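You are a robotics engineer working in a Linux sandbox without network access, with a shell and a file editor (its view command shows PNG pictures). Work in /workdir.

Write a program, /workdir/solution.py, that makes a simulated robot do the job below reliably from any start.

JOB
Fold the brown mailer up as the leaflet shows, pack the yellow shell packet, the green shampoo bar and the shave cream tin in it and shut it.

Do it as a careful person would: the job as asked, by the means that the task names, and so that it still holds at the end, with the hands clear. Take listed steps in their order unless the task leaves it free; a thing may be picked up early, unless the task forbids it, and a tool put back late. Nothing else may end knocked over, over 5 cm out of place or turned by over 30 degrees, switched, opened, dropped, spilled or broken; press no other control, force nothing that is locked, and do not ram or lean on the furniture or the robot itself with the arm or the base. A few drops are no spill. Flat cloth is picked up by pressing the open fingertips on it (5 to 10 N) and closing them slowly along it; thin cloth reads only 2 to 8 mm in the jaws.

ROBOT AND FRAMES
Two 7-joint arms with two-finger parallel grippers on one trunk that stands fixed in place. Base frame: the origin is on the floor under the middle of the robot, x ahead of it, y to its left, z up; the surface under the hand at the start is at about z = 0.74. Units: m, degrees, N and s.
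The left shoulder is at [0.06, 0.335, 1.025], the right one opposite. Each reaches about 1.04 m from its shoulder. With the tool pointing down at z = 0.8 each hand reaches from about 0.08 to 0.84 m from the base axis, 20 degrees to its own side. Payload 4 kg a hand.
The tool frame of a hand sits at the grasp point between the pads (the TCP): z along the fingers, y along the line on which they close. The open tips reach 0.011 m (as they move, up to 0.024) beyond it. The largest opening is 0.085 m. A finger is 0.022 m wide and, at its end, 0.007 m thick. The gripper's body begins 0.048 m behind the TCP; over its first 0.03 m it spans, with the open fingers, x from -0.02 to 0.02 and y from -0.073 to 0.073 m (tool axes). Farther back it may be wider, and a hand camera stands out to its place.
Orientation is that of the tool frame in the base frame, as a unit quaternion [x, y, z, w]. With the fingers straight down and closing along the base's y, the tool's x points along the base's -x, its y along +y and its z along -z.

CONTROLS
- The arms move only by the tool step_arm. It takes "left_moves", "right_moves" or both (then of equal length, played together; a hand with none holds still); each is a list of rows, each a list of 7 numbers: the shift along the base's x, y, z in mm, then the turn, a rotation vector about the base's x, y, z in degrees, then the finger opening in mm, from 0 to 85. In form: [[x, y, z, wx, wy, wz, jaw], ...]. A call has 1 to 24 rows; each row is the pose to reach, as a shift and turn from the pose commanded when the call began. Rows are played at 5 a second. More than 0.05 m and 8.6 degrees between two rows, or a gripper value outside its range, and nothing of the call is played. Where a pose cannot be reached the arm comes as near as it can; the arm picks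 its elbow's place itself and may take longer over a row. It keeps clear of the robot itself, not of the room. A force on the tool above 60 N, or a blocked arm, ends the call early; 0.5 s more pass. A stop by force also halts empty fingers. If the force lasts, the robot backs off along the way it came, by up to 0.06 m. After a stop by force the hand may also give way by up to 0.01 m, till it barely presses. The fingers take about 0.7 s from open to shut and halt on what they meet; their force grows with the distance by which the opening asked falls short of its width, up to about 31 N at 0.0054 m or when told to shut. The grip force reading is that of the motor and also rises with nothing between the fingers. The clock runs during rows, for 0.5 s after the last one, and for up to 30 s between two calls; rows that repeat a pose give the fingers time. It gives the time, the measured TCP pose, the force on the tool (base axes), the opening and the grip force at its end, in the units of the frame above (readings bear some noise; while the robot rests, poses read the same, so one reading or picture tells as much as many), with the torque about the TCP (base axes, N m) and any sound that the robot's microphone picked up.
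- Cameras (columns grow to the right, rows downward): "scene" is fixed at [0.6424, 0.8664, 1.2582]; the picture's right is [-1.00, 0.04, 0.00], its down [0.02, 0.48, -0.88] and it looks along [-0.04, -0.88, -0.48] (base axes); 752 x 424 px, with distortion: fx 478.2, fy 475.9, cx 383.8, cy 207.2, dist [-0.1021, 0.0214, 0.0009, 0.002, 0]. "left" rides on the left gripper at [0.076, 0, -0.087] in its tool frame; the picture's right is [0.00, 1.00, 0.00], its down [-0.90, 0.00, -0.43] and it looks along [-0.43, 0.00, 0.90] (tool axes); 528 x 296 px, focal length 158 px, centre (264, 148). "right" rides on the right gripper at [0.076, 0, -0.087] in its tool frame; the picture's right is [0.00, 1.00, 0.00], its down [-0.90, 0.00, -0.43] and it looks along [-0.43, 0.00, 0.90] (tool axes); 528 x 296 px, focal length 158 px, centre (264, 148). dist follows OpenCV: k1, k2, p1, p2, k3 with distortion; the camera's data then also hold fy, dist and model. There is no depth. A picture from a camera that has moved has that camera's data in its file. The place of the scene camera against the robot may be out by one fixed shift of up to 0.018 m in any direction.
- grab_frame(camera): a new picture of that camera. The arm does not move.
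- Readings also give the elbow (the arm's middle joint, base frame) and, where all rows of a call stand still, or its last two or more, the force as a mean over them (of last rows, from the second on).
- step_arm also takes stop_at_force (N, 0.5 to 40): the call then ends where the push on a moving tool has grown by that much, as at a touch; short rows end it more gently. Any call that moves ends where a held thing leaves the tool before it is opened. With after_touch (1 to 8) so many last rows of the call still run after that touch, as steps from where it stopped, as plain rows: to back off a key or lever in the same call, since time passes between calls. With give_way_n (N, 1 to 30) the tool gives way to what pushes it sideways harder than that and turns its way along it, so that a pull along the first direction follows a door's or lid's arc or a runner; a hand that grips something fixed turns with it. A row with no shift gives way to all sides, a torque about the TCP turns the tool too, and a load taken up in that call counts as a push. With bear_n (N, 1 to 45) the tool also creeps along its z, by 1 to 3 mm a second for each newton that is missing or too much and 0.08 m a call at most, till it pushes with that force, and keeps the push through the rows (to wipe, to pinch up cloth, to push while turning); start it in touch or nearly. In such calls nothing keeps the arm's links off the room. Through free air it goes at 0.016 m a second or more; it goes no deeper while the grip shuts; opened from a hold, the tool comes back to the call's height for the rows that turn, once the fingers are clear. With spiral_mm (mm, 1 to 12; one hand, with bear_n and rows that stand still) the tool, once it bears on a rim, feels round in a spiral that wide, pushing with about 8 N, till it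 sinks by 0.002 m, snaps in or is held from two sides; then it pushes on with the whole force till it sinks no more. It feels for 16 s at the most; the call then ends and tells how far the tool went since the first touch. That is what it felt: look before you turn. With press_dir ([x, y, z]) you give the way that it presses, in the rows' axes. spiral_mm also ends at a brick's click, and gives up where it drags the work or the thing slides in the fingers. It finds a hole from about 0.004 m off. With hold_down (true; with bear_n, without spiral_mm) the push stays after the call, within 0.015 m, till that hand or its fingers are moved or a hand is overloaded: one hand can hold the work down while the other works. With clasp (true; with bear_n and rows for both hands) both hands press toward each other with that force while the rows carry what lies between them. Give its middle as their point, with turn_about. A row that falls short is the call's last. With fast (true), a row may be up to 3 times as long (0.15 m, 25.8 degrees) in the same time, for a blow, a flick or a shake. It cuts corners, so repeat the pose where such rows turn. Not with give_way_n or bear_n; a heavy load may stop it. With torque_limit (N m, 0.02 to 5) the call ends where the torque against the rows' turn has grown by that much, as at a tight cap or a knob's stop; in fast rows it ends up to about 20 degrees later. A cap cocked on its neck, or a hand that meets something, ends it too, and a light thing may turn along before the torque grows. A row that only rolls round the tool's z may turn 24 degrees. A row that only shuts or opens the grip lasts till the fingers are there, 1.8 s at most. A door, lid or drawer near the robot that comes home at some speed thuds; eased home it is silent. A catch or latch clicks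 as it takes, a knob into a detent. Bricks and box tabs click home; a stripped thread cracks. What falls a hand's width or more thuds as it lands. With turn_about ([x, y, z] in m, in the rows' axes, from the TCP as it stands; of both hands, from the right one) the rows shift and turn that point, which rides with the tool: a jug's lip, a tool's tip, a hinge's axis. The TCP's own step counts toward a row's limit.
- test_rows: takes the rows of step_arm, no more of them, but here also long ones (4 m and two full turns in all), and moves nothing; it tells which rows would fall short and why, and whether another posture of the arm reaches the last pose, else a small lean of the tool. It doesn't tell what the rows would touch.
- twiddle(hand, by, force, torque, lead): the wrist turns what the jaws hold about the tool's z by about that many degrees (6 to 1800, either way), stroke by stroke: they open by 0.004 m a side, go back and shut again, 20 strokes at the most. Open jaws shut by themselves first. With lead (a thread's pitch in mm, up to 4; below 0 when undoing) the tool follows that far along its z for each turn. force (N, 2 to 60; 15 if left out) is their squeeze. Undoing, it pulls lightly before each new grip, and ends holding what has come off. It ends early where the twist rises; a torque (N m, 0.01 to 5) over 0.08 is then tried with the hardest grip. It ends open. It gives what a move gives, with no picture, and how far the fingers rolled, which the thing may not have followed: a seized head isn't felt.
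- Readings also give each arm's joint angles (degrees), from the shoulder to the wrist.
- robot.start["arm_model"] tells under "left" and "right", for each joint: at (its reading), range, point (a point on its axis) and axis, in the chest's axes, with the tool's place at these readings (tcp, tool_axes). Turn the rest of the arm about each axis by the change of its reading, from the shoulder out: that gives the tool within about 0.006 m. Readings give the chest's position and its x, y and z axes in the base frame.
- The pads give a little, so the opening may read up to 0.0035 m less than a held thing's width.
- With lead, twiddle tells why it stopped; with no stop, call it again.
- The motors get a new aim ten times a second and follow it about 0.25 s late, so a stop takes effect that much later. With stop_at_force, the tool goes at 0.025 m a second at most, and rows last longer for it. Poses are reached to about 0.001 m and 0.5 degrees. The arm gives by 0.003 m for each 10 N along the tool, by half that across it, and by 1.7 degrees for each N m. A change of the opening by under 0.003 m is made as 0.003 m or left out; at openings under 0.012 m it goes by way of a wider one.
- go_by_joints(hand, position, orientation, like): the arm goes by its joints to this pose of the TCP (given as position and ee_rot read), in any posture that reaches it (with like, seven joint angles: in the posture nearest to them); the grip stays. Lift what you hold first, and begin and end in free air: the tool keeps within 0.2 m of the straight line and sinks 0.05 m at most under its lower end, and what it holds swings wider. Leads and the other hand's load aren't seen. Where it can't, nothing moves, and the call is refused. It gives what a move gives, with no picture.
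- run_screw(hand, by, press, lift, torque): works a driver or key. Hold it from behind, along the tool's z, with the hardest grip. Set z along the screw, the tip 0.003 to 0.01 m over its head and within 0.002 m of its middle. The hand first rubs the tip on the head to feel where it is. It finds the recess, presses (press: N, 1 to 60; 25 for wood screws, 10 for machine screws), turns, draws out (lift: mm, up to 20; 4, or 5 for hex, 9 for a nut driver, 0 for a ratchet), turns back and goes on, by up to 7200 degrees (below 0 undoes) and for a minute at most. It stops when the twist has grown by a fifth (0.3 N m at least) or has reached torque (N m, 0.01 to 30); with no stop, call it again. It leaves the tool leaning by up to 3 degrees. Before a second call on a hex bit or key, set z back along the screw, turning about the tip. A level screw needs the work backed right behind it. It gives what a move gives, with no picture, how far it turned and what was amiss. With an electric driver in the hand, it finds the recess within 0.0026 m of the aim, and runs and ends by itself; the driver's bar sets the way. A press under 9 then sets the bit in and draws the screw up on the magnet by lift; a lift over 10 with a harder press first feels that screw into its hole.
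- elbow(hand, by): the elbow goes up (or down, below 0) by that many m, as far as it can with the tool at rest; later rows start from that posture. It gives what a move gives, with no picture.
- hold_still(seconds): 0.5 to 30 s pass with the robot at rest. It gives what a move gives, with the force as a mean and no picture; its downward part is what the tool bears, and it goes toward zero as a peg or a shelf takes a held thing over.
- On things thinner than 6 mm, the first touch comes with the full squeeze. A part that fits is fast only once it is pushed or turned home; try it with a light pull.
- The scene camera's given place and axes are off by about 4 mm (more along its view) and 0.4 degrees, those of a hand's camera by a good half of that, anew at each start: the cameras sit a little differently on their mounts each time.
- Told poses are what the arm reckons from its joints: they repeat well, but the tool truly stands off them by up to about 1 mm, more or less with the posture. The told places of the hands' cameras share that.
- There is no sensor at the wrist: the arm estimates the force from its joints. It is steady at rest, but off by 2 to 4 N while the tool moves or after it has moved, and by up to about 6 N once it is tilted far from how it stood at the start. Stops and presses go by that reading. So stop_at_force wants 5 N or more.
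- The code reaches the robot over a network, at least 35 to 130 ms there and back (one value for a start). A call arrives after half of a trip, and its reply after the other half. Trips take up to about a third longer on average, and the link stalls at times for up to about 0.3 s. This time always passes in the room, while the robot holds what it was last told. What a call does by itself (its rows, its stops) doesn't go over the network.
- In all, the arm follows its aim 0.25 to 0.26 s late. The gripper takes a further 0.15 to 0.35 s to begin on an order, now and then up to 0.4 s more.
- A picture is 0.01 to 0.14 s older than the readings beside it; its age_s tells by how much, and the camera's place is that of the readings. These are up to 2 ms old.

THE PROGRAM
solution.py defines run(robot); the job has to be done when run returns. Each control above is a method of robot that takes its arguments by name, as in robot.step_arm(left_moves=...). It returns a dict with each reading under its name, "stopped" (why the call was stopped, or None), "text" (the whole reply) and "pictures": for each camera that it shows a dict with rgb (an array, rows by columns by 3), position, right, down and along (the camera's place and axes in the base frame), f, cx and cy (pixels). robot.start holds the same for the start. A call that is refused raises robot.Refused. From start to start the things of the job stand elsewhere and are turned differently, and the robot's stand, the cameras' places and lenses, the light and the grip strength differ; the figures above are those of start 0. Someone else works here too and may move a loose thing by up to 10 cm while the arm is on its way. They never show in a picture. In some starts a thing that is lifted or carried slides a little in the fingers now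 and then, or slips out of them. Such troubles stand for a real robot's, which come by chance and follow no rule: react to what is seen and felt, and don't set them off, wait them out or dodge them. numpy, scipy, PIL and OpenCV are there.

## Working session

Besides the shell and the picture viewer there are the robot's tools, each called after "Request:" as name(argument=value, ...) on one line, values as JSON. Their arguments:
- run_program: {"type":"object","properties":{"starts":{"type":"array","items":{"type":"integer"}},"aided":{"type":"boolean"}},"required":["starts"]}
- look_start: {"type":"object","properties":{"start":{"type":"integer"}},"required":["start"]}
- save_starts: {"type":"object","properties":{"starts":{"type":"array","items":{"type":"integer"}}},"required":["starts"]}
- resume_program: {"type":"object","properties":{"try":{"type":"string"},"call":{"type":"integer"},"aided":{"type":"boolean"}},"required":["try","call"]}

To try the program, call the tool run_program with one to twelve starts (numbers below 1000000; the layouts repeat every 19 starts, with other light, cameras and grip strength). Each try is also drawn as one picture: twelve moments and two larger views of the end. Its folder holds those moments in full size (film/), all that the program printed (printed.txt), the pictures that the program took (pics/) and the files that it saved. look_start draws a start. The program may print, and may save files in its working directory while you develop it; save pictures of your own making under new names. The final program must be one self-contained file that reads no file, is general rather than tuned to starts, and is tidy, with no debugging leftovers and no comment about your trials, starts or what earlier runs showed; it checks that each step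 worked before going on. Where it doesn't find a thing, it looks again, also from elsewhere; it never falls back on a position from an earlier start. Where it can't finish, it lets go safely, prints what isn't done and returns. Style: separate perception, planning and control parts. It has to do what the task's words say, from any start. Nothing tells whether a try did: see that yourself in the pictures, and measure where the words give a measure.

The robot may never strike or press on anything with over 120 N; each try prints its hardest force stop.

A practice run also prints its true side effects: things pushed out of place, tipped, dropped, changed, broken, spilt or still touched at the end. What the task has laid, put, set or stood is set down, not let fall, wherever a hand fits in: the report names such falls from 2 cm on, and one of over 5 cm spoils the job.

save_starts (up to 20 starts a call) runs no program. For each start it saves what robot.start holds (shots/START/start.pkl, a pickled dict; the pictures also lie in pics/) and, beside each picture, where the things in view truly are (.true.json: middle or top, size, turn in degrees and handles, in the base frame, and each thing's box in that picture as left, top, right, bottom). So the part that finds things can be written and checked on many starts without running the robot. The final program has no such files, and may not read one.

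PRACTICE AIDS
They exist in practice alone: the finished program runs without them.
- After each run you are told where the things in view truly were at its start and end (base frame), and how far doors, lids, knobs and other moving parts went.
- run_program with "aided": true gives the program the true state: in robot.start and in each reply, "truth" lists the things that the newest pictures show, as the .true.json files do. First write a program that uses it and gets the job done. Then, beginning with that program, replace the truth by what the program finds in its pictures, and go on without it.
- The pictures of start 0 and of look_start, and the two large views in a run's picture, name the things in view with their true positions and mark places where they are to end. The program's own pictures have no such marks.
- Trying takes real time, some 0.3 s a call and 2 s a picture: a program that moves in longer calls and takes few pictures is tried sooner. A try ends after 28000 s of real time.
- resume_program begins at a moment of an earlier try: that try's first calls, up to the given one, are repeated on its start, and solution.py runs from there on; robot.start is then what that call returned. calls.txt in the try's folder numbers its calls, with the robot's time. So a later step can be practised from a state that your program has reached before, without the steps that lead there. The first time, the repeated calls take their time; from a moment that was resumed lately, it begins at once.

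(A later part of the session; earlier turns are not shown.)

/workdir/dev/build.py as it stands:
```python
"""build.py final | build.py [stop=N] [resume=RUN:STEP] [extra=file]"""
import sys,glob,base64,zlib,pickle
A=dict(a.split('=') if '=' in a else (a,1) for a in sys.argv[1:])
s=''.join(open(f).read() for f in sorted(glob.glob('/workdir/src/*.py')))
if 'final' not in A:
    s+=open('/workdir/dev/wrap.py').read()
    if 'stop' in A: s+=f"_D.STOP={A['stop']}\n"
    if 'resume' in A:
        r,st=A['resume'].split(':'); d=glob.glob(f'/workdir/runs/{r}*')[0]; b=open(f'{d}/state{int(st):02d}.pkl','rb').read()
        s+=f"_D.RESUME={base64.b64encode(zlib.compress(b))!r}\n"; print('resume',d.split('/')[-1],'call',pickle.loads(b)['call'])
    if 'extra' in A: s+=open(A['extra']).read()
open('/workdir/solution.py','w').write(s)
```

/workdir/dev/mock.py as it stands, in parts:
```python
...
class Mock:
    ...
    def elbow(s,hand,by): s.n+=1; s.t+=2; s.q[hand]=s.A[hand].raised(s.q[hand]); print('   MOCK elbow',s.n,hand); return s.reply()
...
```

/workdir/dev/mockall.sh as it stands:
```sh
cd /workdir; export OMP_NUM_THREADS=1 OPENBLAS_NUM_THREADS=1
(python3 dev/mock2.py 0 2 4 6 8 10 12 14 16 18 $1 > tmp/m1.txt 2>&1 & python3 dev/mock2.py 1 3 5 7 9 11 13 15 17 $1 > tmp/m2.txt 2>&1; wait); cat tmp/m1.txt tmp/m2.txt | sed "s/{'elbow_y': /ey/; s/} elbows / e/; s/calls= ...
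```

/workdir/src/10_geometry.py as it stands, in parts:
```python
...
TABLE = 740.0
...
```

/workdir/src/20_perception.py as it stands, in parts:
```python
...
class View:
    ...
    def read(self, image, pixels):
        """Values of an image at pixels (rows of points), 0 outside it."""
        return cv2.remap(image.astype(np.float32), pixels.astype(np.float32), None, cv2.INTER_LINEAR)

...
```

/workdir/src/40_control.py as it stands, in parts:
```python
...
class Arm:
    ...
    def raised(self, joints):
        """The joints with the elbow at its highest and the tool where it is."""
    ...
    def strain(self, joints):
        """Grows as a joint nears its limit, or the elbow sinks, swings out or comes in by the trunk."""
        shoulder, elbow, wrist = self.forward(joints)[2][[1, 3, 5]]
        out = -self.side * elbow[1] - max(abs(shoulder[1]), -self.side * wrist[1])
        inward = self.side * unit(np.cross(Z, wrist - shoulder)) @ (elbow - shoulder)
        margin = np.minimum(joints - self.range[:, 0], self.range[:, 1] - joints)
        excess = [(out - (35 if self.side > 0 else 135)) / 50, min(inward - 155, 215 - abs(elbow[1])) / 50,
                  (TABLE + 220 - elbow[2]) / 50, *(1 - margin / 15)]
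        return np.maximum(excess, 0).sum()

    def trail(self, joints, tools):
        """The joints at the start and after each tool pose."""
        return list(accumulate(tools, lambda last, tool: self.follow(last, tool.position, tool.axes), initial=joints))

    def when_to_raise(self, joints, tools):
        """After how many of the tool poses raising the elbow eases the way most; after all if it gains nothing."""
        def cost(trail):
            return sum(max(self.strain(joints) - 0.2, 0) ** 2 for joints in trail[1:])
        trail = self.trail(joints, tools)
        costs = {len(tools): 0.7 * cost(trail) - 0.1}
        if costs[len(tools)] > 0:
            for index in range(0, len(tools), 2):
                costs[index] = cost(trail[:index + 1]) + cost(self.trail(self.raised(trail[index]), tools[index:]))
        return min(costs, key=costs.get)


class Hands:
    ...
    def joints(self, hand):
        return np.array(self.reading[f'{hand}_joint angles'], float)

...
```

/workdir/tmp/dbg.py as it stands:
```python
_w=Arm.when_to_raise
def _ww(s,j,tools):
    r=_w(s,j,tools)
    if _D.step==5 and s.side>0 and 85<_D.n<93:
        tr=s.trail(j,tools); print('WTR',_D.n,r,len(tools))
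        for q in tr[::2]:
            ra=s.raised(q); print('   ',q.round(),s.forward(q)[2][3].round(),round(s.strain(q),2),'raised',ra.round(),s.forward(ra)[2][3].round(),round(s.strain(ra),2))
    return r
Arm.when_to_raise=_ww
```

```bash
cd /workdir && python3 dev/build.py stop=6 extra=tmp/dbg.py && python3 dev/mock2.py 10 -v | sed -n '/^== 5/,$p' | cut -c1-170 | head -44
```

```text
== 5 fold the right ears in (call 75, 7s real)
#76 163s r:[240 -30 130] F[0 0 0] w14 
#77 164s r:[240 -30 130] F[0 0 0] w14 
#78 165s l:[-46 -4 4] F[0 0 0] w14 
#79 167s l:[-76 -14 4] F[0 0 0] w14 
#80 169s l:[-146 -30 112] F[0 0 0] w14 
#81 170s r:[240 -30 130] F[0 0 0] w14 
#82 172s r:[240 -30 130] F[0 0 0] w14 
#83 173s l:[-240 -30 130] F[0 0 0] w14 
#84 174s l:[-240 -30 130] F[0 0 0] w14 
#85 177s l:[-56 -24 97] F[0 0 0] w14 
#86 178s l:[-46 -4 12] F[0 0 0] w14 
#87 178s l:[-46 -4 4] F[0 0 0] w14 
#88 179s l:[-46 -4 4] F[0 0 0] w14 
#89 180s l:[-46 -4 4] F[0 0 0] w14 
WTR 89 19 19
    [ 35.  39. -23.  83.  16.  61. -61.] [ 279. -184. 1353.] 0.0 raised [ 47.  37.  -3.  84.   2.  60. -50.] [ 237. -151. 1362.] 0.0
    [ 28.  40. -29.  85.  16.  56. -46.] [ 300. -211. 1350.] 0.0 raised [ 43.  36.  -3.  86.  -4.  55. -30.] [ 247. -165. 1364.] 0.0
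    [ 21.  43. -35.  86.  15.  54. -30.] [ 326. -237. 1337.] 0.0 raised [ 39.  37.  -3.  87. -12.  54.  -8.] [ 261. -173. 1360.] 0.0
    [ 14.  47. -42.  85.  15.  54. -14.] [ 357. -262. 1315.] 0.0 raised [ 36.  40.  -3.  86. -19.  55.  13.] [ 280. -178. 1349.] 0.0
    [ 10.  53. -48.  81.  16.  58.   1.] [ 388. -281. 1284.] 0.0 raised [ 33.  43.  -2.  82. -24.  60.  32.] [ 303. -178. 1333.] 0.0
    [  5.  57. -53.  82.  18.  55.  15.] [ 409. -306. 1259.] 0.0 raised [ 31.  45.  -2.  84. -31.  58.  52.] [ 317. -183. 1324.] 0.0
    [ -1.  61. -59.  88.  22.  45.  28.] [ 426. -344. 1232.] 0.0 raised [ 28.  45.  -2.  89. -42.  52.  77.] [ 327. -194. 1320.] 0.0
    [ -6.  68. -64.  91.  26.  39.  42.] [ 446. -381. 1185.] 0.21 raised [ 25.  48.  -3.  92. -54.  51. 103.] [ 349. -204. 1304.] 0.0
    [ -6.  65. -58. 103.  32.  17.  38.] [ 435. -381. 1209.] 0.2 raised [ 17.  48. -15. 104. -68.  31. 125.] [ 360. -243. 1306.] 0.0
    [ -4.  62. -52. 109.  35.   4.  36.] [ 428. -364. 1226.] 0.0 raised [ -3.  61. -50. 109.   7.   3.  63.] [ 425. -358. 1233.] 0.0
#90 185s r:[190 0 45] F[0 0 0] w0 q4 
WTR 90 2 10
    [ -4.  62. -52. 109.  35.   4.  36.] [ 428. -364. 1227.] 0.0 raised [ -3.  61. -50. 109.   6.   3.  64.] [ 424. -357. 1234.] 0.0
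    [-15.  87. -73.  91.  42.  27.  55.] [ 463. -449. 1056.] 1.57 raised [  9.  60. -18.  92. -69.  42. 140.] [ 422. -279. 1234.] 0.0
    [-12.  97. -82.  74.  39.  42.  69.] [ 467. -428.  983.] 1.16 raised [ 13.  68.  -9.  75. -68.  58. 135.] [ 440. -247. 1186.] 0.0
    [ -7.  98. -83.  67.  39.  44.  70.] [ 474. -389.  975.] 0.37 raised [ 17.  71.  -7.  68. -68.  58. 131.] [ 441. -220. 1165.] 0.0
    [ -2.  98. -82.  66.  40.  40.  68.] [ 477. -359.  972.] 0.0 raised [ 20.  72.  -9.  68. -70.  55. 131.] [ 436. -196. 1158.] 0.0
    [ -2.  98. -82.  66.  40.  40.  68.] [ 477. -359.  972.] 0.0 raised [ 20.  72.  -9.  68. -70.  55. 131.] [ 436. -196. 1158.] 0.0
   MOCK ey 91 -449
WTR 91 0 8
    [-15.  87. -73.  91.  42.  27.  55.] [ 463. -448. 1053.] 1.56 raised [  9.  61. -19.  92. -69.  42. 140.] [ 424. -281. 1231.] 0.0
    [-12.  97. -83.  74.  40.  42.  69.] [ 467. -428.  982.] 1.16 raised [ 13.  68.  -9.  75. -68.  58. 135.] [ 440. -247. 1186.] 0.0
    [ -7.  98. -84.  67.  39.  44.  70.] [ 474. -389.  975.] 0.37 raised [ 17.  71.  -8.  68. -68.  58. 131.] [ 441. -220. 1165.] 0.0
    [ -2.  98. -82.  66.  40.  40.  68.] [ 477. -359.  972.] 0.0 raised [ 20.  72.  -9.  68. -70.  55. 131.] [ 436. -196. 1158.] 0.0
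    [ -2.  98. -82.  66.  40.  40.  68.] [ 477. -359.  972.] 0.0 raised [ 20.  72.  -9.  68. -70.  55. 131.] [ 436. -196. 1158.] 0.0
   MOCK elbow 92 right
#92 elbow right
WTR 92 8 8
```

```bash
cd /workdir && python3 - <<'E'
p='src/40_control.py'; s=open(p).read()
s=s.replace('''        """Grows as a joint nears its limit, or the elbow sinks, swings out or comes in by the trunk."""''','''        """Grows as a joint nears its limit, the wrist straightens, or the elbow sinks or swings out or in."""''')
s=s.replace("(TABLE + 220 - elbow[2]) / 50, *(1 - margin / 15)]","(TABLE + 220 - elbow[2]) / 50, (22 - abs(joints[5])) / 12, *(1 - margin / 15)]")
open(p,'w').write(s)
E
python3 dev/build.py && time bash dev/mockall.sh
```

```text
START 0 [491. 156.] t=579 ey-415 e18 == 4  | ey 77 -401 |== 5  | ey 82 -415
START 2 [486. 160.] t=565 ey-400 e13 == 5  | ey 78 -400
START 4 [486. 160.] t=621 ey-394 e18 
START 6 [486. 160.] t=573 ey-408 e13 == 5  | ey 78 -408
START 8 [481. 175.] t=599 ey-401 e15 == 5  | ey 94 -401
START 10 [447. 275.] t=604 ey-393 e11 
START 12 [486. 160.] t=561 ey-404 e13 == 5  | ey 78 -404
START 14 [486. 160.] t=572 ey-402 e13 == 5  | ey 78 -402
START 16 [486. 160.] t=570 ey-398 e13 
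START 18 [481. 175.] t=611 ey-418 e14 == 5  | ey 94 -418 | goods 99 4.8 backbox yellow
START 1 [486. 160.] t=561 ey-405 e13 == 5  | ey 78 -405
START 3 [444. 160.] t=583 ey-402 e12 == 5  | ey 92 -402
START 5 [486. 160.] t=617 ey-390 e13 
START 7 [474. 195.] t=611 ey-396 e13 
START 9 [471. 205.] t=602 ey-418 e11 == 5  | ey 95 -418
START 11 [476. 190.] t=601 ey-399 e13 
START 13 [477. 185.] t=599 ey-405 e13 == 5  | ey 94 -405
START 15 [471. 205.] t=612 ey-418 e11 == 5  | ey 94 -418
START 17 [457. 245.] t=610 ey-385 e11 
real	2m49.320s
user	5m13.008s
sys	0m0.516s
```

```bash
cd /workdir && sed -i 's/85<_D.n<93/91<_D.n<97/' tmp/dbg.py && python3 dev/build.py stop=6 extra=tmp/dbg.py && python3 dev/mock2.py 15 -v | sed -n '/^== 5/,$p' | cut -c1-170 | sed -n '15,60p'
```

```text
#93 186s l:[-46 -4 4] F[0 0 0] w14 
WTR 93 12 19
    [ 20.  38. -34.  90.  23.  60. -60.] [ 303. -249. 1359.] 0.0 raised [ 38.  33.  -4.  91.   2.  57. -42.] [ 245. -191. 1376.] 0.0
    [ 13.  40. -40.  91.  23.  56. -45.] [ 320. -279. 1351.] 0.0 raised [ 34.  33.  -4.  92.  -4.  53. -22.] [ 253. -204. 1377.] 0.0
    [  6.  44. -46.  91.  23.  55. -29.] [ 346. -308. 1333.] 0.0 raised [ 31.  35.  -3.  92. -12.  53.   0.] [ 269. -212. 1371.] 0.0
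    [  1.  49. -52.  89.  24.  57. -14.] [ 374. -334. 1305.] 0.0 raised [ 28.  38.  -3.  90. -19.  56.  21.] [ 289. -216. 1359.] 0.0
    [ -3.  55. -57.  85.  25.  61.   1.] [ 402. -354. 1269.] 0.0 raised [ 25.  41.  -2.  86. -23.  61.  39.] [ 313. -216. 1341.] 0.0
    [ -6.  60. -62.  85.  27.  59.  14.] [ 419. -380. 1238.] 0.19 raised [ 23.  43.  -2.  86. -29.  60.  58.] [ 328. -223. 1331.] 0.0
    [-12.  66. -67.  89.  31.  51.  27.] [ 430. -419. 1204.] 0.96 raised [ 20.  45.  -2.  91. -39.  55.  82.] [ 340. -236. 1324.] 0.0
    [-17.  73. -72.  91.  35.  47.  41.] [ 442. -455. 1152.] 1.69 raised [ 15.  48.  -4.  93. -49.  54. 107.] [ 364. -252. 1305.] 0.0
    [-19.  70. -67. 104.  43.  26.  37.] [ 430. -467. 1171.] 1.94 raised [  8.  48. -15. 105. -62.  36. 127.] [ 368. -290. 1309.] 0.0
    [-18.  68. -61. 110.  48.  13.  33.] [ 425. -458. 1191.] 2.52 raised [-11.  59. -46. 110. -32.  11. 108.] [ 408. -407. 1248.] 1.69
   MOCK ey 94 -418
WTR 94 0 7
    [-12.  65. -67.  89.  31.  51.  27.] [ 429. -418. 1208.] 0.95 raised [ 19.  44.  -2.  90. -39.  55.  82.] [ 339. -237. 1326.] 0.0
    [-17.  73. -72.  91.  35.  47.  41.] [ 441. -454. 1152.] 1.68 raised [ 15.  48.  -4.  93. -49.  54. 107.] [ 364. -252. 1306.] 0.0
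    [-19.  70. -67. 104.  43.  26.  37.] [ 430. -467. 1172.] 1.94 raised [  8.  48. -14. 105. -62.  36. 127.] [ 368. -290. 1309.] 0.0
    [-18.  67. -61. 110.  48.  13.  33.] [ 425. -458. 1191.] 2.52 raised [-11.  59. -46. 110. -32.  11. 108.] [ 408. -407. 1248.] 1.68
   MOCK elbow 95 right
#95 elbow right
WTR 95 7 7
    [ 20.  45.  -2.  91. -40.  56.  83.] [ 341. -233. 1323.] 0.0 raised [ 20.  45.  -2.  91. -40.  56.  83.] [ 341. -233. 1323.] 0.0
    [ 12.  49. -10.  93. -44.  52. 104.] [ 370. -270. 1303.] 0.0 raised [ 17.  48.  -2.  93. -51.  56. 108.] [ 361. -244. 1306.] 0.0
    [  5.  49. -20. 105. -58.  33. 123.] [ 374. -308. 1304.] 0.0 raised [ 17.  46.  -2. 106. -70.  44. 132.] [ 353. -247. 1315.] 0.0
    [ -2.  52. -30. 111. -69.  22. 140.] [ 388. -345. 1288.] 0.02 raised [ 18.  47.  -1. 111. -85.  42. 148.] [ 354. -243. 1313.] 0.0
#96 193s r:[190 0 45] F[0 0 0] w0 
WTR 96 10 10
    [ -2.  52. -30. 111. -68.  22. 140.] [ 389. -348. 1286.] 0.0 raised [ 17.  47.  -1. 112. -84.  42. 149.] [ 355. -244. 1312.] 0.0
    [ -3.  62. -24.  91. -55.  43. 135.] [ 430. -353. 1224.] 0.0 raised [ 11.  59.  -1.  92. -73.  58. 144.] [ 414. -268. 1243.] 0.0
    [ -0.  70. -22.  73. -50.  56. 130.] [ 455. -339. 1170.] 0.0 raised [ 10.  68.  -1.  74. -69.  67. 138.] [ 444. -266. 1186.] 0.0
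    [  4.  73. -22.  67. -50.  56. 126.] [ 461. -311. 1151.] 0.0 raised [ 13.  70.  -1.  68. -69.  67. 133.] [ 447. -245. 1166.] 0.0
    [  7.  74. -23.  68. -52.  51. 127.] [ 461. -289. 1146.] 0.0 raised [ 17.  71.  -1.  69. -73.  64. 134.] [ 442. -218. 1163.] 0.0
    [  7.  74. -23.  68. -52.  51. 127.] [ 461. -289. 1146.] 0.0 raised [ 17.  71.  -1.  69. -73.  64. 134.] [ 442. -218. 1163.] 0.0
#97 196s r:[95 110 16] F[0 0 0] w0 
#98 198s r:[77 33 16] F[0 0 0] w0 
   MOCK elbow 99 right
#99 elbow right
#100 202s r:[178 34 31] F[0 0 0] w0 
#101 205s r:[95 -110 16] F[0 0 0] w0 
#102 207s r:[76 -34 16] F[0 0 0] w0 
#103 209s r:[180 -34 31] F[0 0 0] w0 
#104 211s r:[190 0 45] F[0 0 0] w0 
The mailer is folded, packed and shut.
END 10s real None
```

```bash
cd /workdir && python3 - <<'E'
p='src/40_control.py'; s=open(p).read()
s=s.replace('''self.trail(self.raised(trail[index]), tools[index:]))
''','''self.trail(self.raised(trail[index]), tools[index:]))
                if max(map(self.strain, trail[index + 1:index + 3])) > max(self.strain(joints), 0.4):
                    break
''')
open(p,'w').write(s)
E
python3 dev/build.py && time bash dev/mockall.sh
```

```text
START 0 [491. 156.] t=576 ey-401 e17 == 4  | ey 75 -401
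START 2 [486. 160.] t=565 ey-385 e13 
START 4 [486. 160.] t=620 ey-394 e18 
START 6 [486. 160.] t=573 ey-380 e13 
START 8 [481. 175.] t=599 ey-375 e15 
START 10 [447. 275.] t=611 ey-391 e14 
START 12 [486. 160.] t=561 ey-377 e13 
START 14 [486. 160.] t=572 ey-376 e13 
START 16 [486. 160.] t=570 ey-394 e13 
START 18 [481. 175.] t=613 ey-375 e15 == 5  | goods 99 4.8 backbox yellow
START 1 [486. 160.] t=561 ey-378 e13 
START 3 [444. 160.] t=583 ey-387 e12 
START 5 [486. 160.] t=617 ey-383 e13 
START 7 [474. 195.] t=608 ey-371 e12 
START 9 [471. 205.] t=602 ey-381 e11 
START 11 [476. 190.] t=598 ey-374 e12 
START 13 [477. 185.] t=596 ey-371 e12 
START 15 [471. 205.] t=612 ey-381 e11 
START 17 [457. 245.] t=610 ey-385 e11 
real	2m31.144s
user	4m43.525s
sys	0m0.449s
```

Request:
run_program(starts=[7,3,10,1,12,18], aided=true)

```text
start 7: the program ran to its end; ended at 821 s after 493 calls; force stops 0; side effects: none; picture: runs/044_start7/film.png
truly, at the start (base frame, m): brown mailer middle [0.562, 0.131, 0.741], turned -18.0 degrees; yellow shell packet middle [0.574, -0.14, 0.756], turned 86.0 degrees; brown mailer inside top [0.563, 0.135, 0.743], turned -18.0 degrees; green shampoo bar middle [0.654, -0.146, 0.756], turned 86.0 degrees; shave cream tin middle [0.734, -0.152, 0.756], turned 86.0 degrees; brown goods board middle [0.654, -0.146, 0.744], turned 86.0 degrees; brown mailer left outer wall middle [0.434, 0.172, 0.741], turned to -0.0 degrees (shut 90.0, open 0.0); brown mailer front wall middle [0.533, 0.041, 0.741], turned to 0.0 degrees (shut 90.0, open 0.0); brown mailer left front ear middle [0.418, 0.079, 0.741], turned to -0.0 degrees (shut 90.0, open 0.0); brown mailer left wall top middle [0.397, 0.184, 0.741], turned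 to -0.0 degrees (shut 90.0, open 0.0); brown mailer right front ear middle [0.649, 0.006, 0.741], turned to -0.0 degrees (shut 90.0, open 0.0); brown mailer left inner wall middle [0.36, 0.195, 0.741], turned to -0.0 degrees (shut 90.0, open 0.0); brown mailer left back ear middle [0.474, 0.257, 0.741], turned to 0.0 degrees (shut 90.0, open 0.0); brown mailer back wall middle [0.59, 0.222, 0.741], turned to -0.0 degrees (shut 90.0, open 0.0); brown mailer left lid wing middle [0.51, 0.344, 0.741], turned to 0.0 degrees (shut 90.0, open 0.0); brown mailer right outer wall middle [0.689, 0.091, 0.741], turned to -0.0 degrees (shut 90.0, open 0.0)
truly, at the end (base frame, m): brown mailer middle [0.427, 0.226, 0.741], turned -92.0 degrees; yellow shell packet middle [0.434, 0.227, 0.751], turned 179.0 degrees; brown mailer inside top [0.431, 0.226, 0.743], turned -92.0 degrees; green shampoo bar middle [0.435, 0.226, 0.768], turned 180.0 degrees; shave cream tin middle [0.734, -0.152, 0.756], turned 86.0 degrees; brown mailer left lid wing middle [0.493, 0.338, 0.87], turned to 0.0 degrees (shut 90.0, open 0.0); brown goods board middle [0.654, -0.146, 0.744], turned 86.0 degrees; brown mailer left wall top middle [0.43, 0.322, 0.813], turned to 80.8 degrees (shut 90.0, open 0.0); brown mailer left outer wall middle [0.43, 0.325, 0.777], turned to 89.7 degrees (shut 90.0, open 0.0); brown mailer tuck flap middle [0.496, 0.224, 0.959], turned to -1.4 degrees (shut 90.0, open 0.0); brown mailer left inner wall middle [0.43, 0.318, 0.779], turned to 98.6 degrees (shut 90.0, open 0.0); brown mailer lid middle [0.489, 0.225, 0.87], turned to -4.4 degrees (shut 90.0, open 0.0); brown mailer back wall middle [0.486, 0.225, 0.777], turned to 90.7 degrees (shut 90.0, open 0.0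); brown mailer front wall middle [0.368, 0.228, 0.777], turned to 89.4 degrees (shut 90.0, open 0.0); brown mailer right lid wing middle [0.487, 0.111, 0.87], turned to -1.4 degrees (shut 90.0, open 0.0); brown mailer right wall top middle [0.425, 0.131, 0.813], turned to 80.6 degrees (shut 90.0, open 0.0)
truly, parts that move: brown mailer left outer wall turns from 90 (shut) to 0 (open) degrees: -0 at the start, -0 to 90.4 on the way, 89.7 at the end; brown mailer front wall turns from 90 (shut) to 0 (open) degrees: 0 at the start, 0 to 163.1 on the way, 89.4 at the end; brown mailer left front ear turns from 90 (shut) to 0 (open) degrees: -0 at the start, -78.8 to 140.7 on the way, 89.5 at the end; brown mailer left wall top turns from 90 (shut) to 0 (open) degrees: -0 at the start, -0.4 to 99.3 on the way, 80.8 at the end; brown mailer right front ear turns from 90 (shut) to 0 (open) degrees: -0 at the start, -78.8 to 137.7 on the way, 89.5 at the end; brown mailer left inner wall turns from 90 (shut) to 0 (open) degrees: -0 at the start, -0 to 106.2 on the way, 98.6 at the end; brown mailer left back ear turns from 90 (shut) to 0 (open) degrees: 0 at the start, -77.1 to 140 on the way, 89.5 at the end; brown mailer back wall turns from 90 (shut) to 0 (open) degrees: -0 at the start, -0 to 162.1 on the way, 90.7 at the end
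Trying to pack the shave cream tin: the shave cream tin cannot be picked up.
Trying to pack the shave cream tin: the shave cream tin is not in sight.
Trying to pack the shave cream tin: the shave cream tin cannot be picked up.
Not done: pack the shave cream tin; fold the tuck flap in; fold the left wing in; fold the right wing in; shut the lid.

start 3: the program ran to its end; ended at 294 s after 174 calls; force stops 0; side effects: none; picture: runs/044_start3/film.png
truly, at the start (base frame, m): brown mailer middle [0.435, 0.073, 0.741], turned -133.0 degrees; yellow shell packet middle [0.391, -0.268, 0.756], turned 56.0 degrees; brown mailer inside top [0.438, 0.07, 0.743], turned -133.0 degrees; green shampoo bar middle [0.458, -0.313, 0.756], turned 56.0 degrees; shave cream tin middle [0.524, -0.358, 0.756], turned 56.0 degrees; brown goods board middle [0.458, -0.313, 0.744], turned 56.0 degrees; brown mailer right outer wall middle [0.344, -0.025, 0.741], turned to -0.0 degrees (shut 90.0, open 0.0); brown mailer right front ear middle [0.284, 0.048, 0.741], turned to -0.0 degrees (shut 90.0, open 0.0); brown mailer right wall top middle [0.317, -0.053, 0.741], turned to 0.0 degrees (shut 90.0, open 0.0); brown mailer right back ear middle [0.42, -0.079, 0.741], turned to 0.0 degrees (shut 90.0, open 0.0); brown mailer front wall middle [0.366, 0.137, 0.741], turned to 0.0 degrees (shut 90.0, open 0.0); brown mailer back wall middle [0.504, 0.009, 0.741], turned to -0.0 degrees (shut 90.0, open 0.0); brown mailer right inner wall middle [0.291, -0.081, 0.741], turned to 0.0 degrees (shut 90.0, open 0.0); brown mailer right lid wing middle [0.495, -0.138, 0.741], turned to 0.0 degrees (shut 90.0, open 0.0); brown mailer lid middle [0.572, -0.055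, 0.741], turned to -0.0 degrees (shut 90.0, open 0.0); brown mailer left outer wall middle [0.526, 0.171, 0.741], turned to -0.0 degrees (shut 90.0, open 0.0)
truly, at the end (base frame, m): brown mailer middle [0.473, 0.161, 0.741], turned -94.0 degrees; yellow shell packet middle [0.391, -0.268, 0.756], turned 56.0 degrees; brown mailer inside top [0.477, 0.161, 0.743], turned -94.0 degrees; green shampoo bar middle [0.458, -0.313, 0.756], turned 56.0 degrees; brown mailer right inner wall middle [0.459, -0.05, 0.742], turned to 0.2 degrees (shut 90.0, open 0.0); brown mailer right wall top middle [0.462, -0.012, 0.742], turned to -0.2 degrees (shut 90.0, open 0.0); brown mailer right outer wall middle [0.464, 0.027, 0.742], turned to 0.0 degrees (shut 90.0, open 0.0); brown mailer right front ear middle [0.388, 0.052, 0.776], turned to -44.6 degrees (shut 90.0, open 0.0); brown mailer right back ear middle [0.503, 0.059, 0.778], turned to 80.1 degrees (shut 90.0, open 0.0); brown mailer right lid wing middle [0.542, 0.043, 0.869], turned to 0.0 degrees (shut 90.0, open 0.0); brown mailer tuck flap middle [0.566, 0.155, 0.956], turned to 0.6 degrees (shut 90.0, open 0.0); brown mailer front wall middle [0.414, 0.165, 0.777], turned to 90.1 degrees (shut 90.0, open 0.0); brown mailer back wall middle [0.535, 0.157, 0.777], turned to 84.2 degrees (shut 90.0, open 0.0); brown mailer left lid wing middle [0.557, 0.269, 0.869], turned to 0.0 degrees (shut 90.0, open 0.0); brown mailer lid middle [0.549, 0.156, 0.869], turned to -5.0 degrees (shut 90.0, open 0.0); brown goods board middle [0.458, -0.313, 0.744], turned 56.0 degrees
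truly, parts that move: brown mailer right outer wall turns from 90 (shut) to 0 (open) degrees: -0 at the start, -0 to 0.1 on the way, 0 at the end; brown mailer right front ear turns from 90 (shut) to 0 (open) degrees: -0 at the start, -78.8 to -0 on the way, -44.6 at the end; brown mailer right wall top turns from 90 (shut) to 0 (open) degrees: 0 at the start, -0.3 to 0.1 on the way, -0.2 at the end; brown mailer right back ear turns from 90 (shut) to 0 (open) degrees: 0 at the start, -75.2 to 139.9 on the way, 80.1 at the end; brown mailer front wall turns from 90 (shut) to 0 (open) degrees: 0 at the start, 0 to 163.2 on the way, 90.1 at the end; brown mailer back wall turns from 90 (shut) to 0 (open) degrees: -0 at the start, -0 to 161.6 on the way, 84.2 at the end; brown mailer right inner wall turns from 90 (shut) to 0 (open) degrees: 0 at the start, 0 to 0.3 on the way, 0.2 at the end; brown mailer right lid wing turns from 90 (shut) to 0 (open) degrees: 0 at the start, 0 to 0 on the way, 0 at the end
Trying to fold the right ears in: the arm was stopped (stopped in row 4 (right hand): the arm was blocked; the commanded pose is now the measured one).
Trying to fold the right ears in: the arm was stopped (stopped in row 3 (right hand): the arm was blocked (upper arm on something outside); the commanded pose is now the measured one).
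Trying to fold the right ears in: the arm was stopped (stopped in row 2 (right hand): the arm was blocked; the commanded pose is now the measured one).
Not done: fold the right ears in; fold the left ears in; roll the right wall over; roll the left wall over; pack the yellow shell packet; pack the green shampoo bar; pack the shave cream tin; fold the tuck flap in; fold the left wing in; fold the right wing in; shut the lid.
The hands could not be drawn clear: the arm was stopped (stopped in row 2 (right hand): the arm was blocked (upper arm on something outside); the commanded pose is now the measured one).

start 10: the program ran to its end; ended at 761 s after 480 calls; force stops 0; side effects: none; picture: runs/044_start10/film.png
truly, at the start (base frame, m): brown mailer middle [0.444, 0.263, 0.741], turned -93.0 degrees; yellow shell packet middle [0.555, -0.192, 0.756], turned -152.0 degrees; brown mailer inside top [0.448, 0.262, 0.743], turned -93.0 degrees; green shampoo bar middle [0.517, -0.121, 0.756], turned -152.0 degrees; shave cream tin middle [0.479, -0.051, 0.756], turned -152.0 degrees; brown mailer back wall middle [0.538, 0.258, 0.741], turned to -0.0 degrees (shut 90.0, open 0.0); brown mailer left outer wall middle [0.45, 0.396, 0.741], turned to -0.0 degrees (shut 90.0, open 0.0); brown mailer front wall middle [0.349, 0.267, 0.741], turned to 0.0 degrees (shut 90.0, open 0.0); brown mailer left back ear middle [0.543, 0.379, 0.741], turned to 0.0 degrees (shut 90.0, open 0.0); brown goods board middle [0.517, -0.121, 0.744], turned -152.0 degrees; brown mailer left front ear middle [0.357, 0.389, 0.741], turned to -0.0 degrees (shut 90.0, open 0.0); brown mailer left wall top middle [0.452, 0.435, 0.741], turned to 0.0 degrees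 (shut 90.0, open 0.0); brown mailer right outer wall middle [0.437, 0.129, 0.741], turned to -0.0 degrees (shut 90.0, open 0.0); brown mailer left inner wall middle [0.454, 0.473, 0.741], turned to 0.0 degrees (shut 90.0, open 0.0); brown mailer right back ear middle [0.53, 0.137, 0.741], turned to 0.0 degrees (shut 90.0, open 0.0); brown mailer right inner wall middle [0.433, 0.052, 0.741], turned to 0.0 degrees (shut 90.0, open 0.0)
truly, at the end (base frame, m): brown mailer middle [0.452, 0.163, 0.741], turned -96.0 degrees; yellow shell packet middle [0.457, 0.163, 0.751], turned -6.0 degrees; green shampoo bar middle [0.456, 0.163, 0.768], turned -6.0 degrees; shave cream tin middle [0.517, -0.092, 0.756], turned -152.0 degrees; brown mailer right lid wing middle [0.506, 0.043, 0.87], turned to -0.8 degrees (shut 90.0, open 0.0); brown goods board middle [0.517, -0.121, 0.744], turned -152.0 degrees; brown mailer left lid wing middle [0.528, 0.269, 0.87], turned to 0.0 degrees (shut 90.0, open 0.0); brown mailer right wall top middle [0.443, 0.068, 0.813], turned to 80.0 degrees (shut 90.0, open 0.0); brown mailer right outer wall middle [0.442, 0.065, 0.777], turned to 89.7 degrees (shut 90.0, open 0.0); brown mailer right inner wall middle [0.443, 0.072, 0.779], turned to 99.3 degrees (shut 90.0, open 0.0); brown mailer left wall top middle [0.462, 0.257, 0.813], turned to 80.7 degrees (shut 90.0, open 0.0); brown mailer left outer wall middle [0.462, 0.261, 0.777], turned to 89.7 degrees (shut 90.0, open 0.0); brown mailer lid middle [0.517, 0.156, 0.87], turned to -4.7 degrees (shut 90.0, open 0.0); brown mailer left inner wall middle [0.461, 0.254, 0.779], turned to 98.7 degrees (shut 90.0, open 0.0); brown mailer tuck flap middle [0.525, 0.155, 0.959], turned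 to 0.6 degrees (shut 90.0, open 0.0); brown mailer back wall middle [0.511, 0.157, 0.777], turned to 89.5 degrees (shut 90.0, open 0.0)
truly, parts that move: brown mailer back wall turns from 90 (shut) to 0 (open) degrees: -0 at the start, -0 to 162.4 on the way, 89.5 at the end; brown mailer left outer wall turns from 90 (shut) to 0 (open) degrees: -0 at the start, -0 to 90.3 on the way, 89.7 at the end; brown mailer front wall turns from 90 (shut) to 0 (open) degrees: 0 at the start, 0 to 163.1 on the way, 89.1 at the end; brown mailer left back ear turns from 90 (shut) to 0 (open) degrees: 0 at the start, -78.2 to 140.1 on the way, 89.5 at the end; brown mailer left front ear turns from 90 (shut) to 0 (open) degrees: -0 at the start, -78.8 to 138.3 on the way, 89.5 at the end; brown mailer left wall top turns from 90 (shut) to 0 (open) degrees: 0 at the start, -0.4 to 99.3 on the way, 80.7 at the end; brown mailer right outer wall turns from 90 (shut) to 0 (open) degrees: -0 at the start, -0 to 90.5 on the way, 89.7 at the end; brown mailer left inner wall turns from 90 (shut) to 0 (open) degrees: 0 at the start, 0 to 107.1 on the way, 98.7 at the end
Trying to pack the shave cream tin: the shave cream tin cannot be picked up.
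Trying to pack the shave cream tin: the shave cream tin cannot be picked up.
Trying to pack the shave cream tin: the shave cream tin cannot be picked up.
Not done: pack the shave cream tin; fold the tuck flap in; fold the left wing in; fold the right wing in; shut the lid.

start 1: the program ran to its end; ended at 729 s after 430 calls; force stops 0; side effects: none; picture: runs/044_start1/film.png
truly, at the start (base frame, m): brown mailer middle [0.418, 0.198, 0.741], turned -70.0 degrees; yellow shell packet middle [0.439, -0.275, 0.756], turned 100.0 degrees; brown mailer inside top [0.422, 0.2, 0.743], turned -70.0 degrees; green shampoo bar middle [0.518, -0.262, 0.756], turned 100.0 degrees; shave cream tin middle [0.597, -0.248, 0.756], turned 100.0 degrees; brown goods board middle [0.518, -0.262, 0.744], turned 100.0 degrees; brown mailer front wall middle [0.33, 0.165, 0.741], turned to 0.0 degrees (shut 90.0, open 0.0); brown mailer back wall middle [0.507, 0.231, 0.741], turned to -0.0 degrees (shut 90.0, open 0.0); brown mailer right outer wall middle [0.465, 0.073, 0.741], turned to -0.0 degrees (shut 90.0, open 0.0); brown mailer right front ear middle [0.373, 0.052, 0.741], turned to -0.0 degrees (shut 90.0, open 0.0); brown mailer right back ear middle [0.548, 0.117, 0.741], turned to 0.0 degrees (shut 90.0, open 0.0); brown mailer right wall top middle [0.478, 0.036, 0.741], turned to 0.0 degrees (shut 90.0, open 0.0); brown mailer left outer wall middle [0.372, 0.324, 0.741], turned to -0.0 degrees (shut 90.0, open 0.0); brown mailer right inner wall middle [0.492, 0.0, 0.741], turned to 0.0 degrees (shut 90.0, open 0.0); brown mailer left front ear middle [0.289, 0.28, 0.741], turned to -0.0 degrees (shut 90.0, open 0.0); brown mailer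 left back ear middle [0.463, 0.344, 0.741], turned to 0.0 degrees (shut 90.0, open 0.0)
truly, at the end (base frame, m): brown mailer middle [0.448, 0.158, 0.741], turned -91.0 degrees; yellow shell packet middle [0.452, 0.158, 0.751], turned 179.0 degrees; green shampoo bar middle [0.453, 0.159, 0.768], turned 179.0 degrees; shave cream tin middle [0.597, -0.248, 0.756], turned 100.0 degrees; brown mailer left lid wing middle [0.517, 0.27, 0.87], turned to 0.0 degrees (shut 90.0, open 0.0); brown goods board middle [0.518, -0.262, 0.744], turned 100.0 degrees; brown mailer left wall top middle [0.45, 0.253, 0.813], turned to 80.4 degrees (shut 90.0, open 0.0); brown mailer left outer wall middle [0.451, 0.257, 0.777], turned to 89.7 degrees (shut 90.0, open 0.0); brown mailer tuck flap middle [0.524, 0.156, 0.958], turned to 0.5 degrees (shut 90.0, open 0.0); brown mailer left inner wall middle [0.45, 0.25, 0.779], turned to 98.9 degrees (shut 90.0, open 0.0); brown mailer lid middle [0.514, 0.157, 0.87], turned to -6.0 degrees (shut 90.0, open 0.0); brown mailer right lid wing middle [0.512, 0.043, 0.87], turned to 0.0 degrees (shut 90.0, open 0.0); brown mailer back wall middle [0.508, 0.157, 0.777], turned to 89.4 degrees (shut 90.0, open 0.0); brown mailer front wall middle [0.389, 0.16, 0.777], turned to 89.1 degrees (shut 90.0, open 0.0); brown mailer right wall top middle [0.446, 0.063, 0.813], turned to 80.1 degrees (shut 90.0, open 0.0); brown mailer right outer wall middle [0.446, 0.06, 0.777], turned to 89.7 degrees (shut 90.0, open 0.0)
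truly, parts that move: brown mailer front wall turns from 90 (shut) to 0 (open) degrees: 0 at the start, 0 to 163 on the way, 89.1 at the end; brown mailer back wall turns from 90 (shut) to 0 (open) degrees: -0 at the start, -0 to 162.4 on the way, 89.4 at the end; brown mailer right outer wall turns from 90 (shut) to 0 (open) degrees: -0 at the start, -0 to 90.5 on the way, 89.7 at the end; brown mailer right front ear turns from 90 (shut) to 0 (open) degrees: -0 at the start, -78.8 to 134.2 on the way, 89.5 at the end; brown mailer right back ear turns from 90 (shut) to 0 (open) degrees: 0 at the start, -78.2 to 139.6 on the way, 89.5 at the end; brown mailer right wall top turns from 90 (shut) to 0 (open) degrees: 0 at the start, -0.4 to 93.1 on the way, 80.1 at the end; brown mailer left outer wall turns from 90 (shut) to 0 (open) degrees: -0 at the start, -0 to 90.4 on the way, 89.7 at the end; brown mailer right inner wall turns from 90 (shut) to 0 (open) degrees: 0 at the start, 0 to 110.2 on the way, 99.3 at the end
Trying to pack the shave cream tin: the shave cream tin cannot be picked up.
Trying to pack the shave cream tin: the shave cream tin is not in sight.
Trying to pack the shave cream tin: the shave cream tin cannot be picked up.
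Not done: pack the shave cream tin; fold the tuck flap in; fold the left wing in; fold the right wing in; shut the lid.

start 12: the program ran to its end; ended at 852 s after 524 calls; force stops 0; side effects: none; picture: runs/044_start12/film.png
truly, at the start (base frame, m): brown mailer middle [0.478, 0.144, 0.741], turned -90.0 degrees; yellow shell packet middle [0.511, -0.252, 0.756], turned 84.0 degrees; brown mailer inside top [0.482, 0.144, 0.743], turned -90.0 degrees; green shampoo bar middle [0.591, -0.26, 0.756], turned 84.0 degrees; shave cream tin middle [0.67, -0.268, 0.756], turned 84.0 degrees; brown goods board middle [0.591, -0.26, 0.744], turned 84.0 degrees; brown mailer front wall middle [0.384, 0.145, 0.741], turned to 0.0 degrees (shut 90.0, open 0.0); brown mailer right front ear middle [0.384, 0.024, 0.741], turned to -0.0 degrees (shut 90.0, open 0.0); brown mailer right outer wall middle [0.477, 0.01, 0.741], turned to -0.0 degrees (shut 90.0, open 0.0); brown mailer back wall middle [0.573, 0.144, 0.741], turned to -0.0 degrees (shut 90.0, open 0.0); brown mailer right inner wall middle [0.477, -0.067, 0.741], turned to 0.0 degrees (shut 90.0, open 0.0); brown mailer left front ear middle [0.386, 0.266, 0.741], turned to -0.0 degrees (shut 90.0, open 0.0); brown mailer left outer wall middle [0.479, 0.278, 0.741], turned to -0.0 degrees (shut 90.0, open 0.0); brown mailer right wall top middle [0.477, -0.028, 0.741], turned to 0.0 degrees (shut 90.0, open 0.0); brown mailer right back ear middle [0.571, 0.023, 0.741], turned to 0.0 degrees (shut 90.0, open 0.0); brown mailer left back ear middle [0.572, 0.265, 0.741], turned to 0.0 degrees (shut 90.0, open 0.0)
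truly, at the end (base frame, m): brown mailer middle [0.449, 0.159, 0.741], turned -95.0 degrees; yellow shell packet middle [0.455, 0.16, 0.751], turned 175.0 degrees; green shampoo bar middle [0.455, 0.16, 0.768], turned 175.0 degrees; shave cream tin middle [0.67, -0.268, 0.756], turned 84.0 degrees; brown goods board middle [0.591, -0.26, 0.744], turned 84.0 degrees; brown mailer left lid wing middle [0.526, 0.265, 0.87], turned to -0.0 degrees (shut 90.0, open 0.0); brown mailer left wall top middle [0.458, 0.253, 0.813], turned to 81.1 degrees (shut 90.0, open 0.0); brown mailer left outer wall middle [0.458, 0.257, 0.777], turned to 89.7 degrees (shut 90.0, open 0.0); brown mailer left inner wall middle [0.458, 0.25, 0.779], turned to 98.3 degrees (shut 90.0, open 0.0); brown mailer tuck flap middle [0.525, 0.151, 0.958], turned to 0.5 degrees (shut 90.0, open 0.0); brown mailer lid middle [0.515, 0.152, 0.87], turned to -6.0 degrees (shut 90.0, open 0.0); brown mailer back wall middle [0.508, 0.153, 0.777], turned to 89.4 degrees (shut 90.0, open 0.0); brown mailer front wall middle [0.39, 0.164, 0.777], turned to 89.1 degrees (shut 90.0, open 0.0); brown mailer right lid wing middle [0.505, 0.039, 0.87], turned to -0.0 degrees (shut 90.0, open 0.0); brown mailer right wall top middle [0.44, 0.064, 0.813], turned to 79.7 degrees (shut 90.0, open 0.0); brown mailer right inner wall middle [0.441, 0.068, 0.779], turned to 99.6 degrees (shut 90.0, open 0.0)
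truly, parts that move: brown mailer front wall turns from 90 (shut) to 0 (open) degrees: 0 at the start, 0 to 163.1 on the way, 89.1 at the end; brown mailer right front ear turns from 90 (shut) to 0 (open) degrees: -0 at the start, -78.8 to 142.9 on the way, 89.5 at the end; brown mailer right outer wall turns from 90 (shut) to 0 (open) degrees: -0 at the start, -0 to 90.4 on the way, 89.7 at the end; brown mailer back wall turns from 90 (shut) to 0 (open) degrees: -0 at the start, -0 to 162.4 on the way, 89.4 at the end; brown mailer right inner wall turns from 90 (shut) to 0 (open) degrees: 0 at the start, 0 to 110.2 on the way, 99.6 at the end; brown mailer left front ear turns from 90 (shut) to 0 (open) degrees: -0 at the start, -78.8 to 137.7 on the way, 89.5 at the end; brown mailer left outer wall turns from 90 (shut) to 0 (open) degrees: -0 at the start, -0 to 90.3 on the way, 89.7 at the end; brown mailer right wall top turns from 90 (shut) to 0 (open) degrees: 0 at the start, -0.4 to 89.6 on the way, 79.7 at the end
Trying to fold the right ears in: a pose is out of reach.
Trying to fold the right ears in: the arm was stopped (stopped in row 5 (right hand): the arm was blocked; the commanded pose is now the measured one).
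Trying to pack the shave cream tin: the shave cream tin cannot be picked up.
Trying to pack the shave cream tin: the shave cream tin cannot be picked up.
Trying to pack the shave cream tin: the shave cream tin cannot be picked up.
Not done: pack the shave cream tin; fold the tuck flap in; fold the left wing in; fold the right wing in; shut the lid.

start 18: the program ran to its end; ended at 693 s after 391 calls; force stops 0; side effects: none; picture: runs/044_start18/film.png
truly, at the start (base frame, m): brown mailer middle [0.442, 0.3, 0.741], turned -103.0 degrees; yellow shell packet middle [0.643, -0.082, 0.756], turned -45.0 degrees; brown mailer inside top [0.446, 0.299, 0.743], turned -103.0 degrees; green shampoo bar middle [0.587, -0.139, 0.756], turned -45.0 degrees; shave cream tin middle [0.53, -0.196, 0.756], turned -45.0 degrees; brown mailer left back ear middle [0.56, 0.397, 0.741], turned to 0.0 degrees (shut 90.0, open 0.0); brown mailer back wall middle [0.534, 0.279, 0.741], turned to -0.0 degrees (shut 90.0, open 0.0); brown goods board middle [0.587, -0.139, 0.744], turned -45.0 degrees; brown mailer left lid wing middle [0.65, 0.369, 0.741], turned to 0.0 degrees (shut 90.0, open 0.0); brown mailer left outer wall middle [0.472, 0.43, 0.741], turned to -0.0 degrees (shut 90.0, open 0.0); brown mailer lid middle [0.625, 0.258, 0.741], turned to -0.0 degrees (shut 90.0, open 0.0); brown mailer left wall top middle [0.48, 0.468, 0.741], turned to 0.0 degrees (shut 90.0, open 0.0); brown mailer left inner wall middle [0.489, 0.505, 0.741], turned to 0.0 degrees (shut 90.0, open 0.0); brown mailer left front ear middle [0.378, 0.439, 0.741], turned to -0.0 degrees (shut 90.0, open 0.0); brown mailer right back ear middle [0.506, 0.161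, 0.741], turned to 0.0 degrees (shut 90.0, open 0.0); brown mailer front wall middle [0.35, 0.321, 0.741], turned to 0.0 degrees (shut 90.0, open 0.0)
truly, at the end (base frame, m): brown mailer middle [0.482, 0.166, 0.741], turned -92.0 degrees; yellow shell packet middle [0.643, -0.082, 0.756], turned -45.0 degrees; brown mailer inside top [0.486, 0.166, 0.743], turned -92.0 degrees; green shampoo bar middle [0.587, -0.139, 0.756], turned -45.0 degrees; shave cream tin middle [0.53, -0.196, 0.756], turned -45.0 degrees; brown mailer lid middle [0.553, 0.164, 0.869], turned to -4.6 degrees (shut 90.0, open 0.0); brown mailer left lid wing middle [0.557, 0.277, 0.869], turned to -0.0 degrees (shut 90.0, open 0.0); brown mailer tuck flap middle [0.565, 0.163, 0.958], turned to 0.5 degrees (shut 90.0, open 0.0); brown mailer left front ear middle [0.451, 0.267, 0.777], turned to 79.4 degrees (shut 90.0, open 0.0); brown mailer left back ear middle [0.52, 0.264, 0.777], turned to 79.3 degrees (shut 90.0, open 0.0); brown mailer front wall middle [0.421, 0.168, 0.777], turned to 86.9 degrees (shut 90.0, open 0.0); brown mailer back wall middle [0.543, 0.164, 0.777], turned to 86.7 degrees (shut 90.0, open 0.0); brown mailer left outer wall middle [0.486, 0.3, 0.742], turned to 0.0 degrees (shut 90.0, open 0.0); brown mailer right inner wall middle [0.479, 0.053, 0.82], turned to 15.6 degrees (shut 90.0, open 0.0); brown mailer right lid wing middle [0.55, 0.05, 0.869], turned to 0.0 degrees (shut 90.0, open 0.0); brown mailer left wall top middle [0.488, 0.339, 0.742], turned to -0.1 degrees (shut 90.0, open 0.0)
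truly, parts that move: brown mailer left back ear turns from 90 (shut) to 0 (open) degrees: 0 at the start, -78 to 139.7 on the way, 79.3 at the end; brown mailer back wall turns from 90 (shut) to 0 (open) degrees: -0 at the start, -0 to 162.4 on the way, 86.7 at the end; brown mailer left lid wing turns from 90 (shut) to 0 (open) degrees: 0 at the start, 0 to 0 on the way, -0 at the end; brown mailer left outer wall turns from 90 (shut) to 0 (open) degrees: -0 at the start, -0 to 0.1 on the way, 0 at the end; brown mailer lid turns from 90 (shut) to 0 (open) degrees: -0 at the start, -17.5 to 10.8 on the way, -4.6 at the end; brown mailer left wall top turns from 90 (shut) to 0 (open) degrees: 0 at the start, -0.1 to 0 on the way, -0.1 at the end; brown mailer left inner wall turns from 90 (shut) to 0 (open) degrees: 0 at the start, 0 to 0.1 on the way, 0 at the end; brown mailer left front ear turns from 90 (shut) to 0 (open) degrees: -0 at the start, -78.8 to 139.3 on the way, 79.4 at the end
Trying to roll the right wall over: the tabs of the right wall do not click in.
Trying to roll the right wall over: the tabs of the right wall do not click in.
Trying to roll the right wall over: the tabs of the right wall do not click in.
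Not done: roll the right wall over; roll the left wall over; pack the yellow shell packet; pack the green shampoo bar; pack the shave cream tin; fold the tuck flap in; fold the left wing in; fold the right wing in; shut the lid.
```

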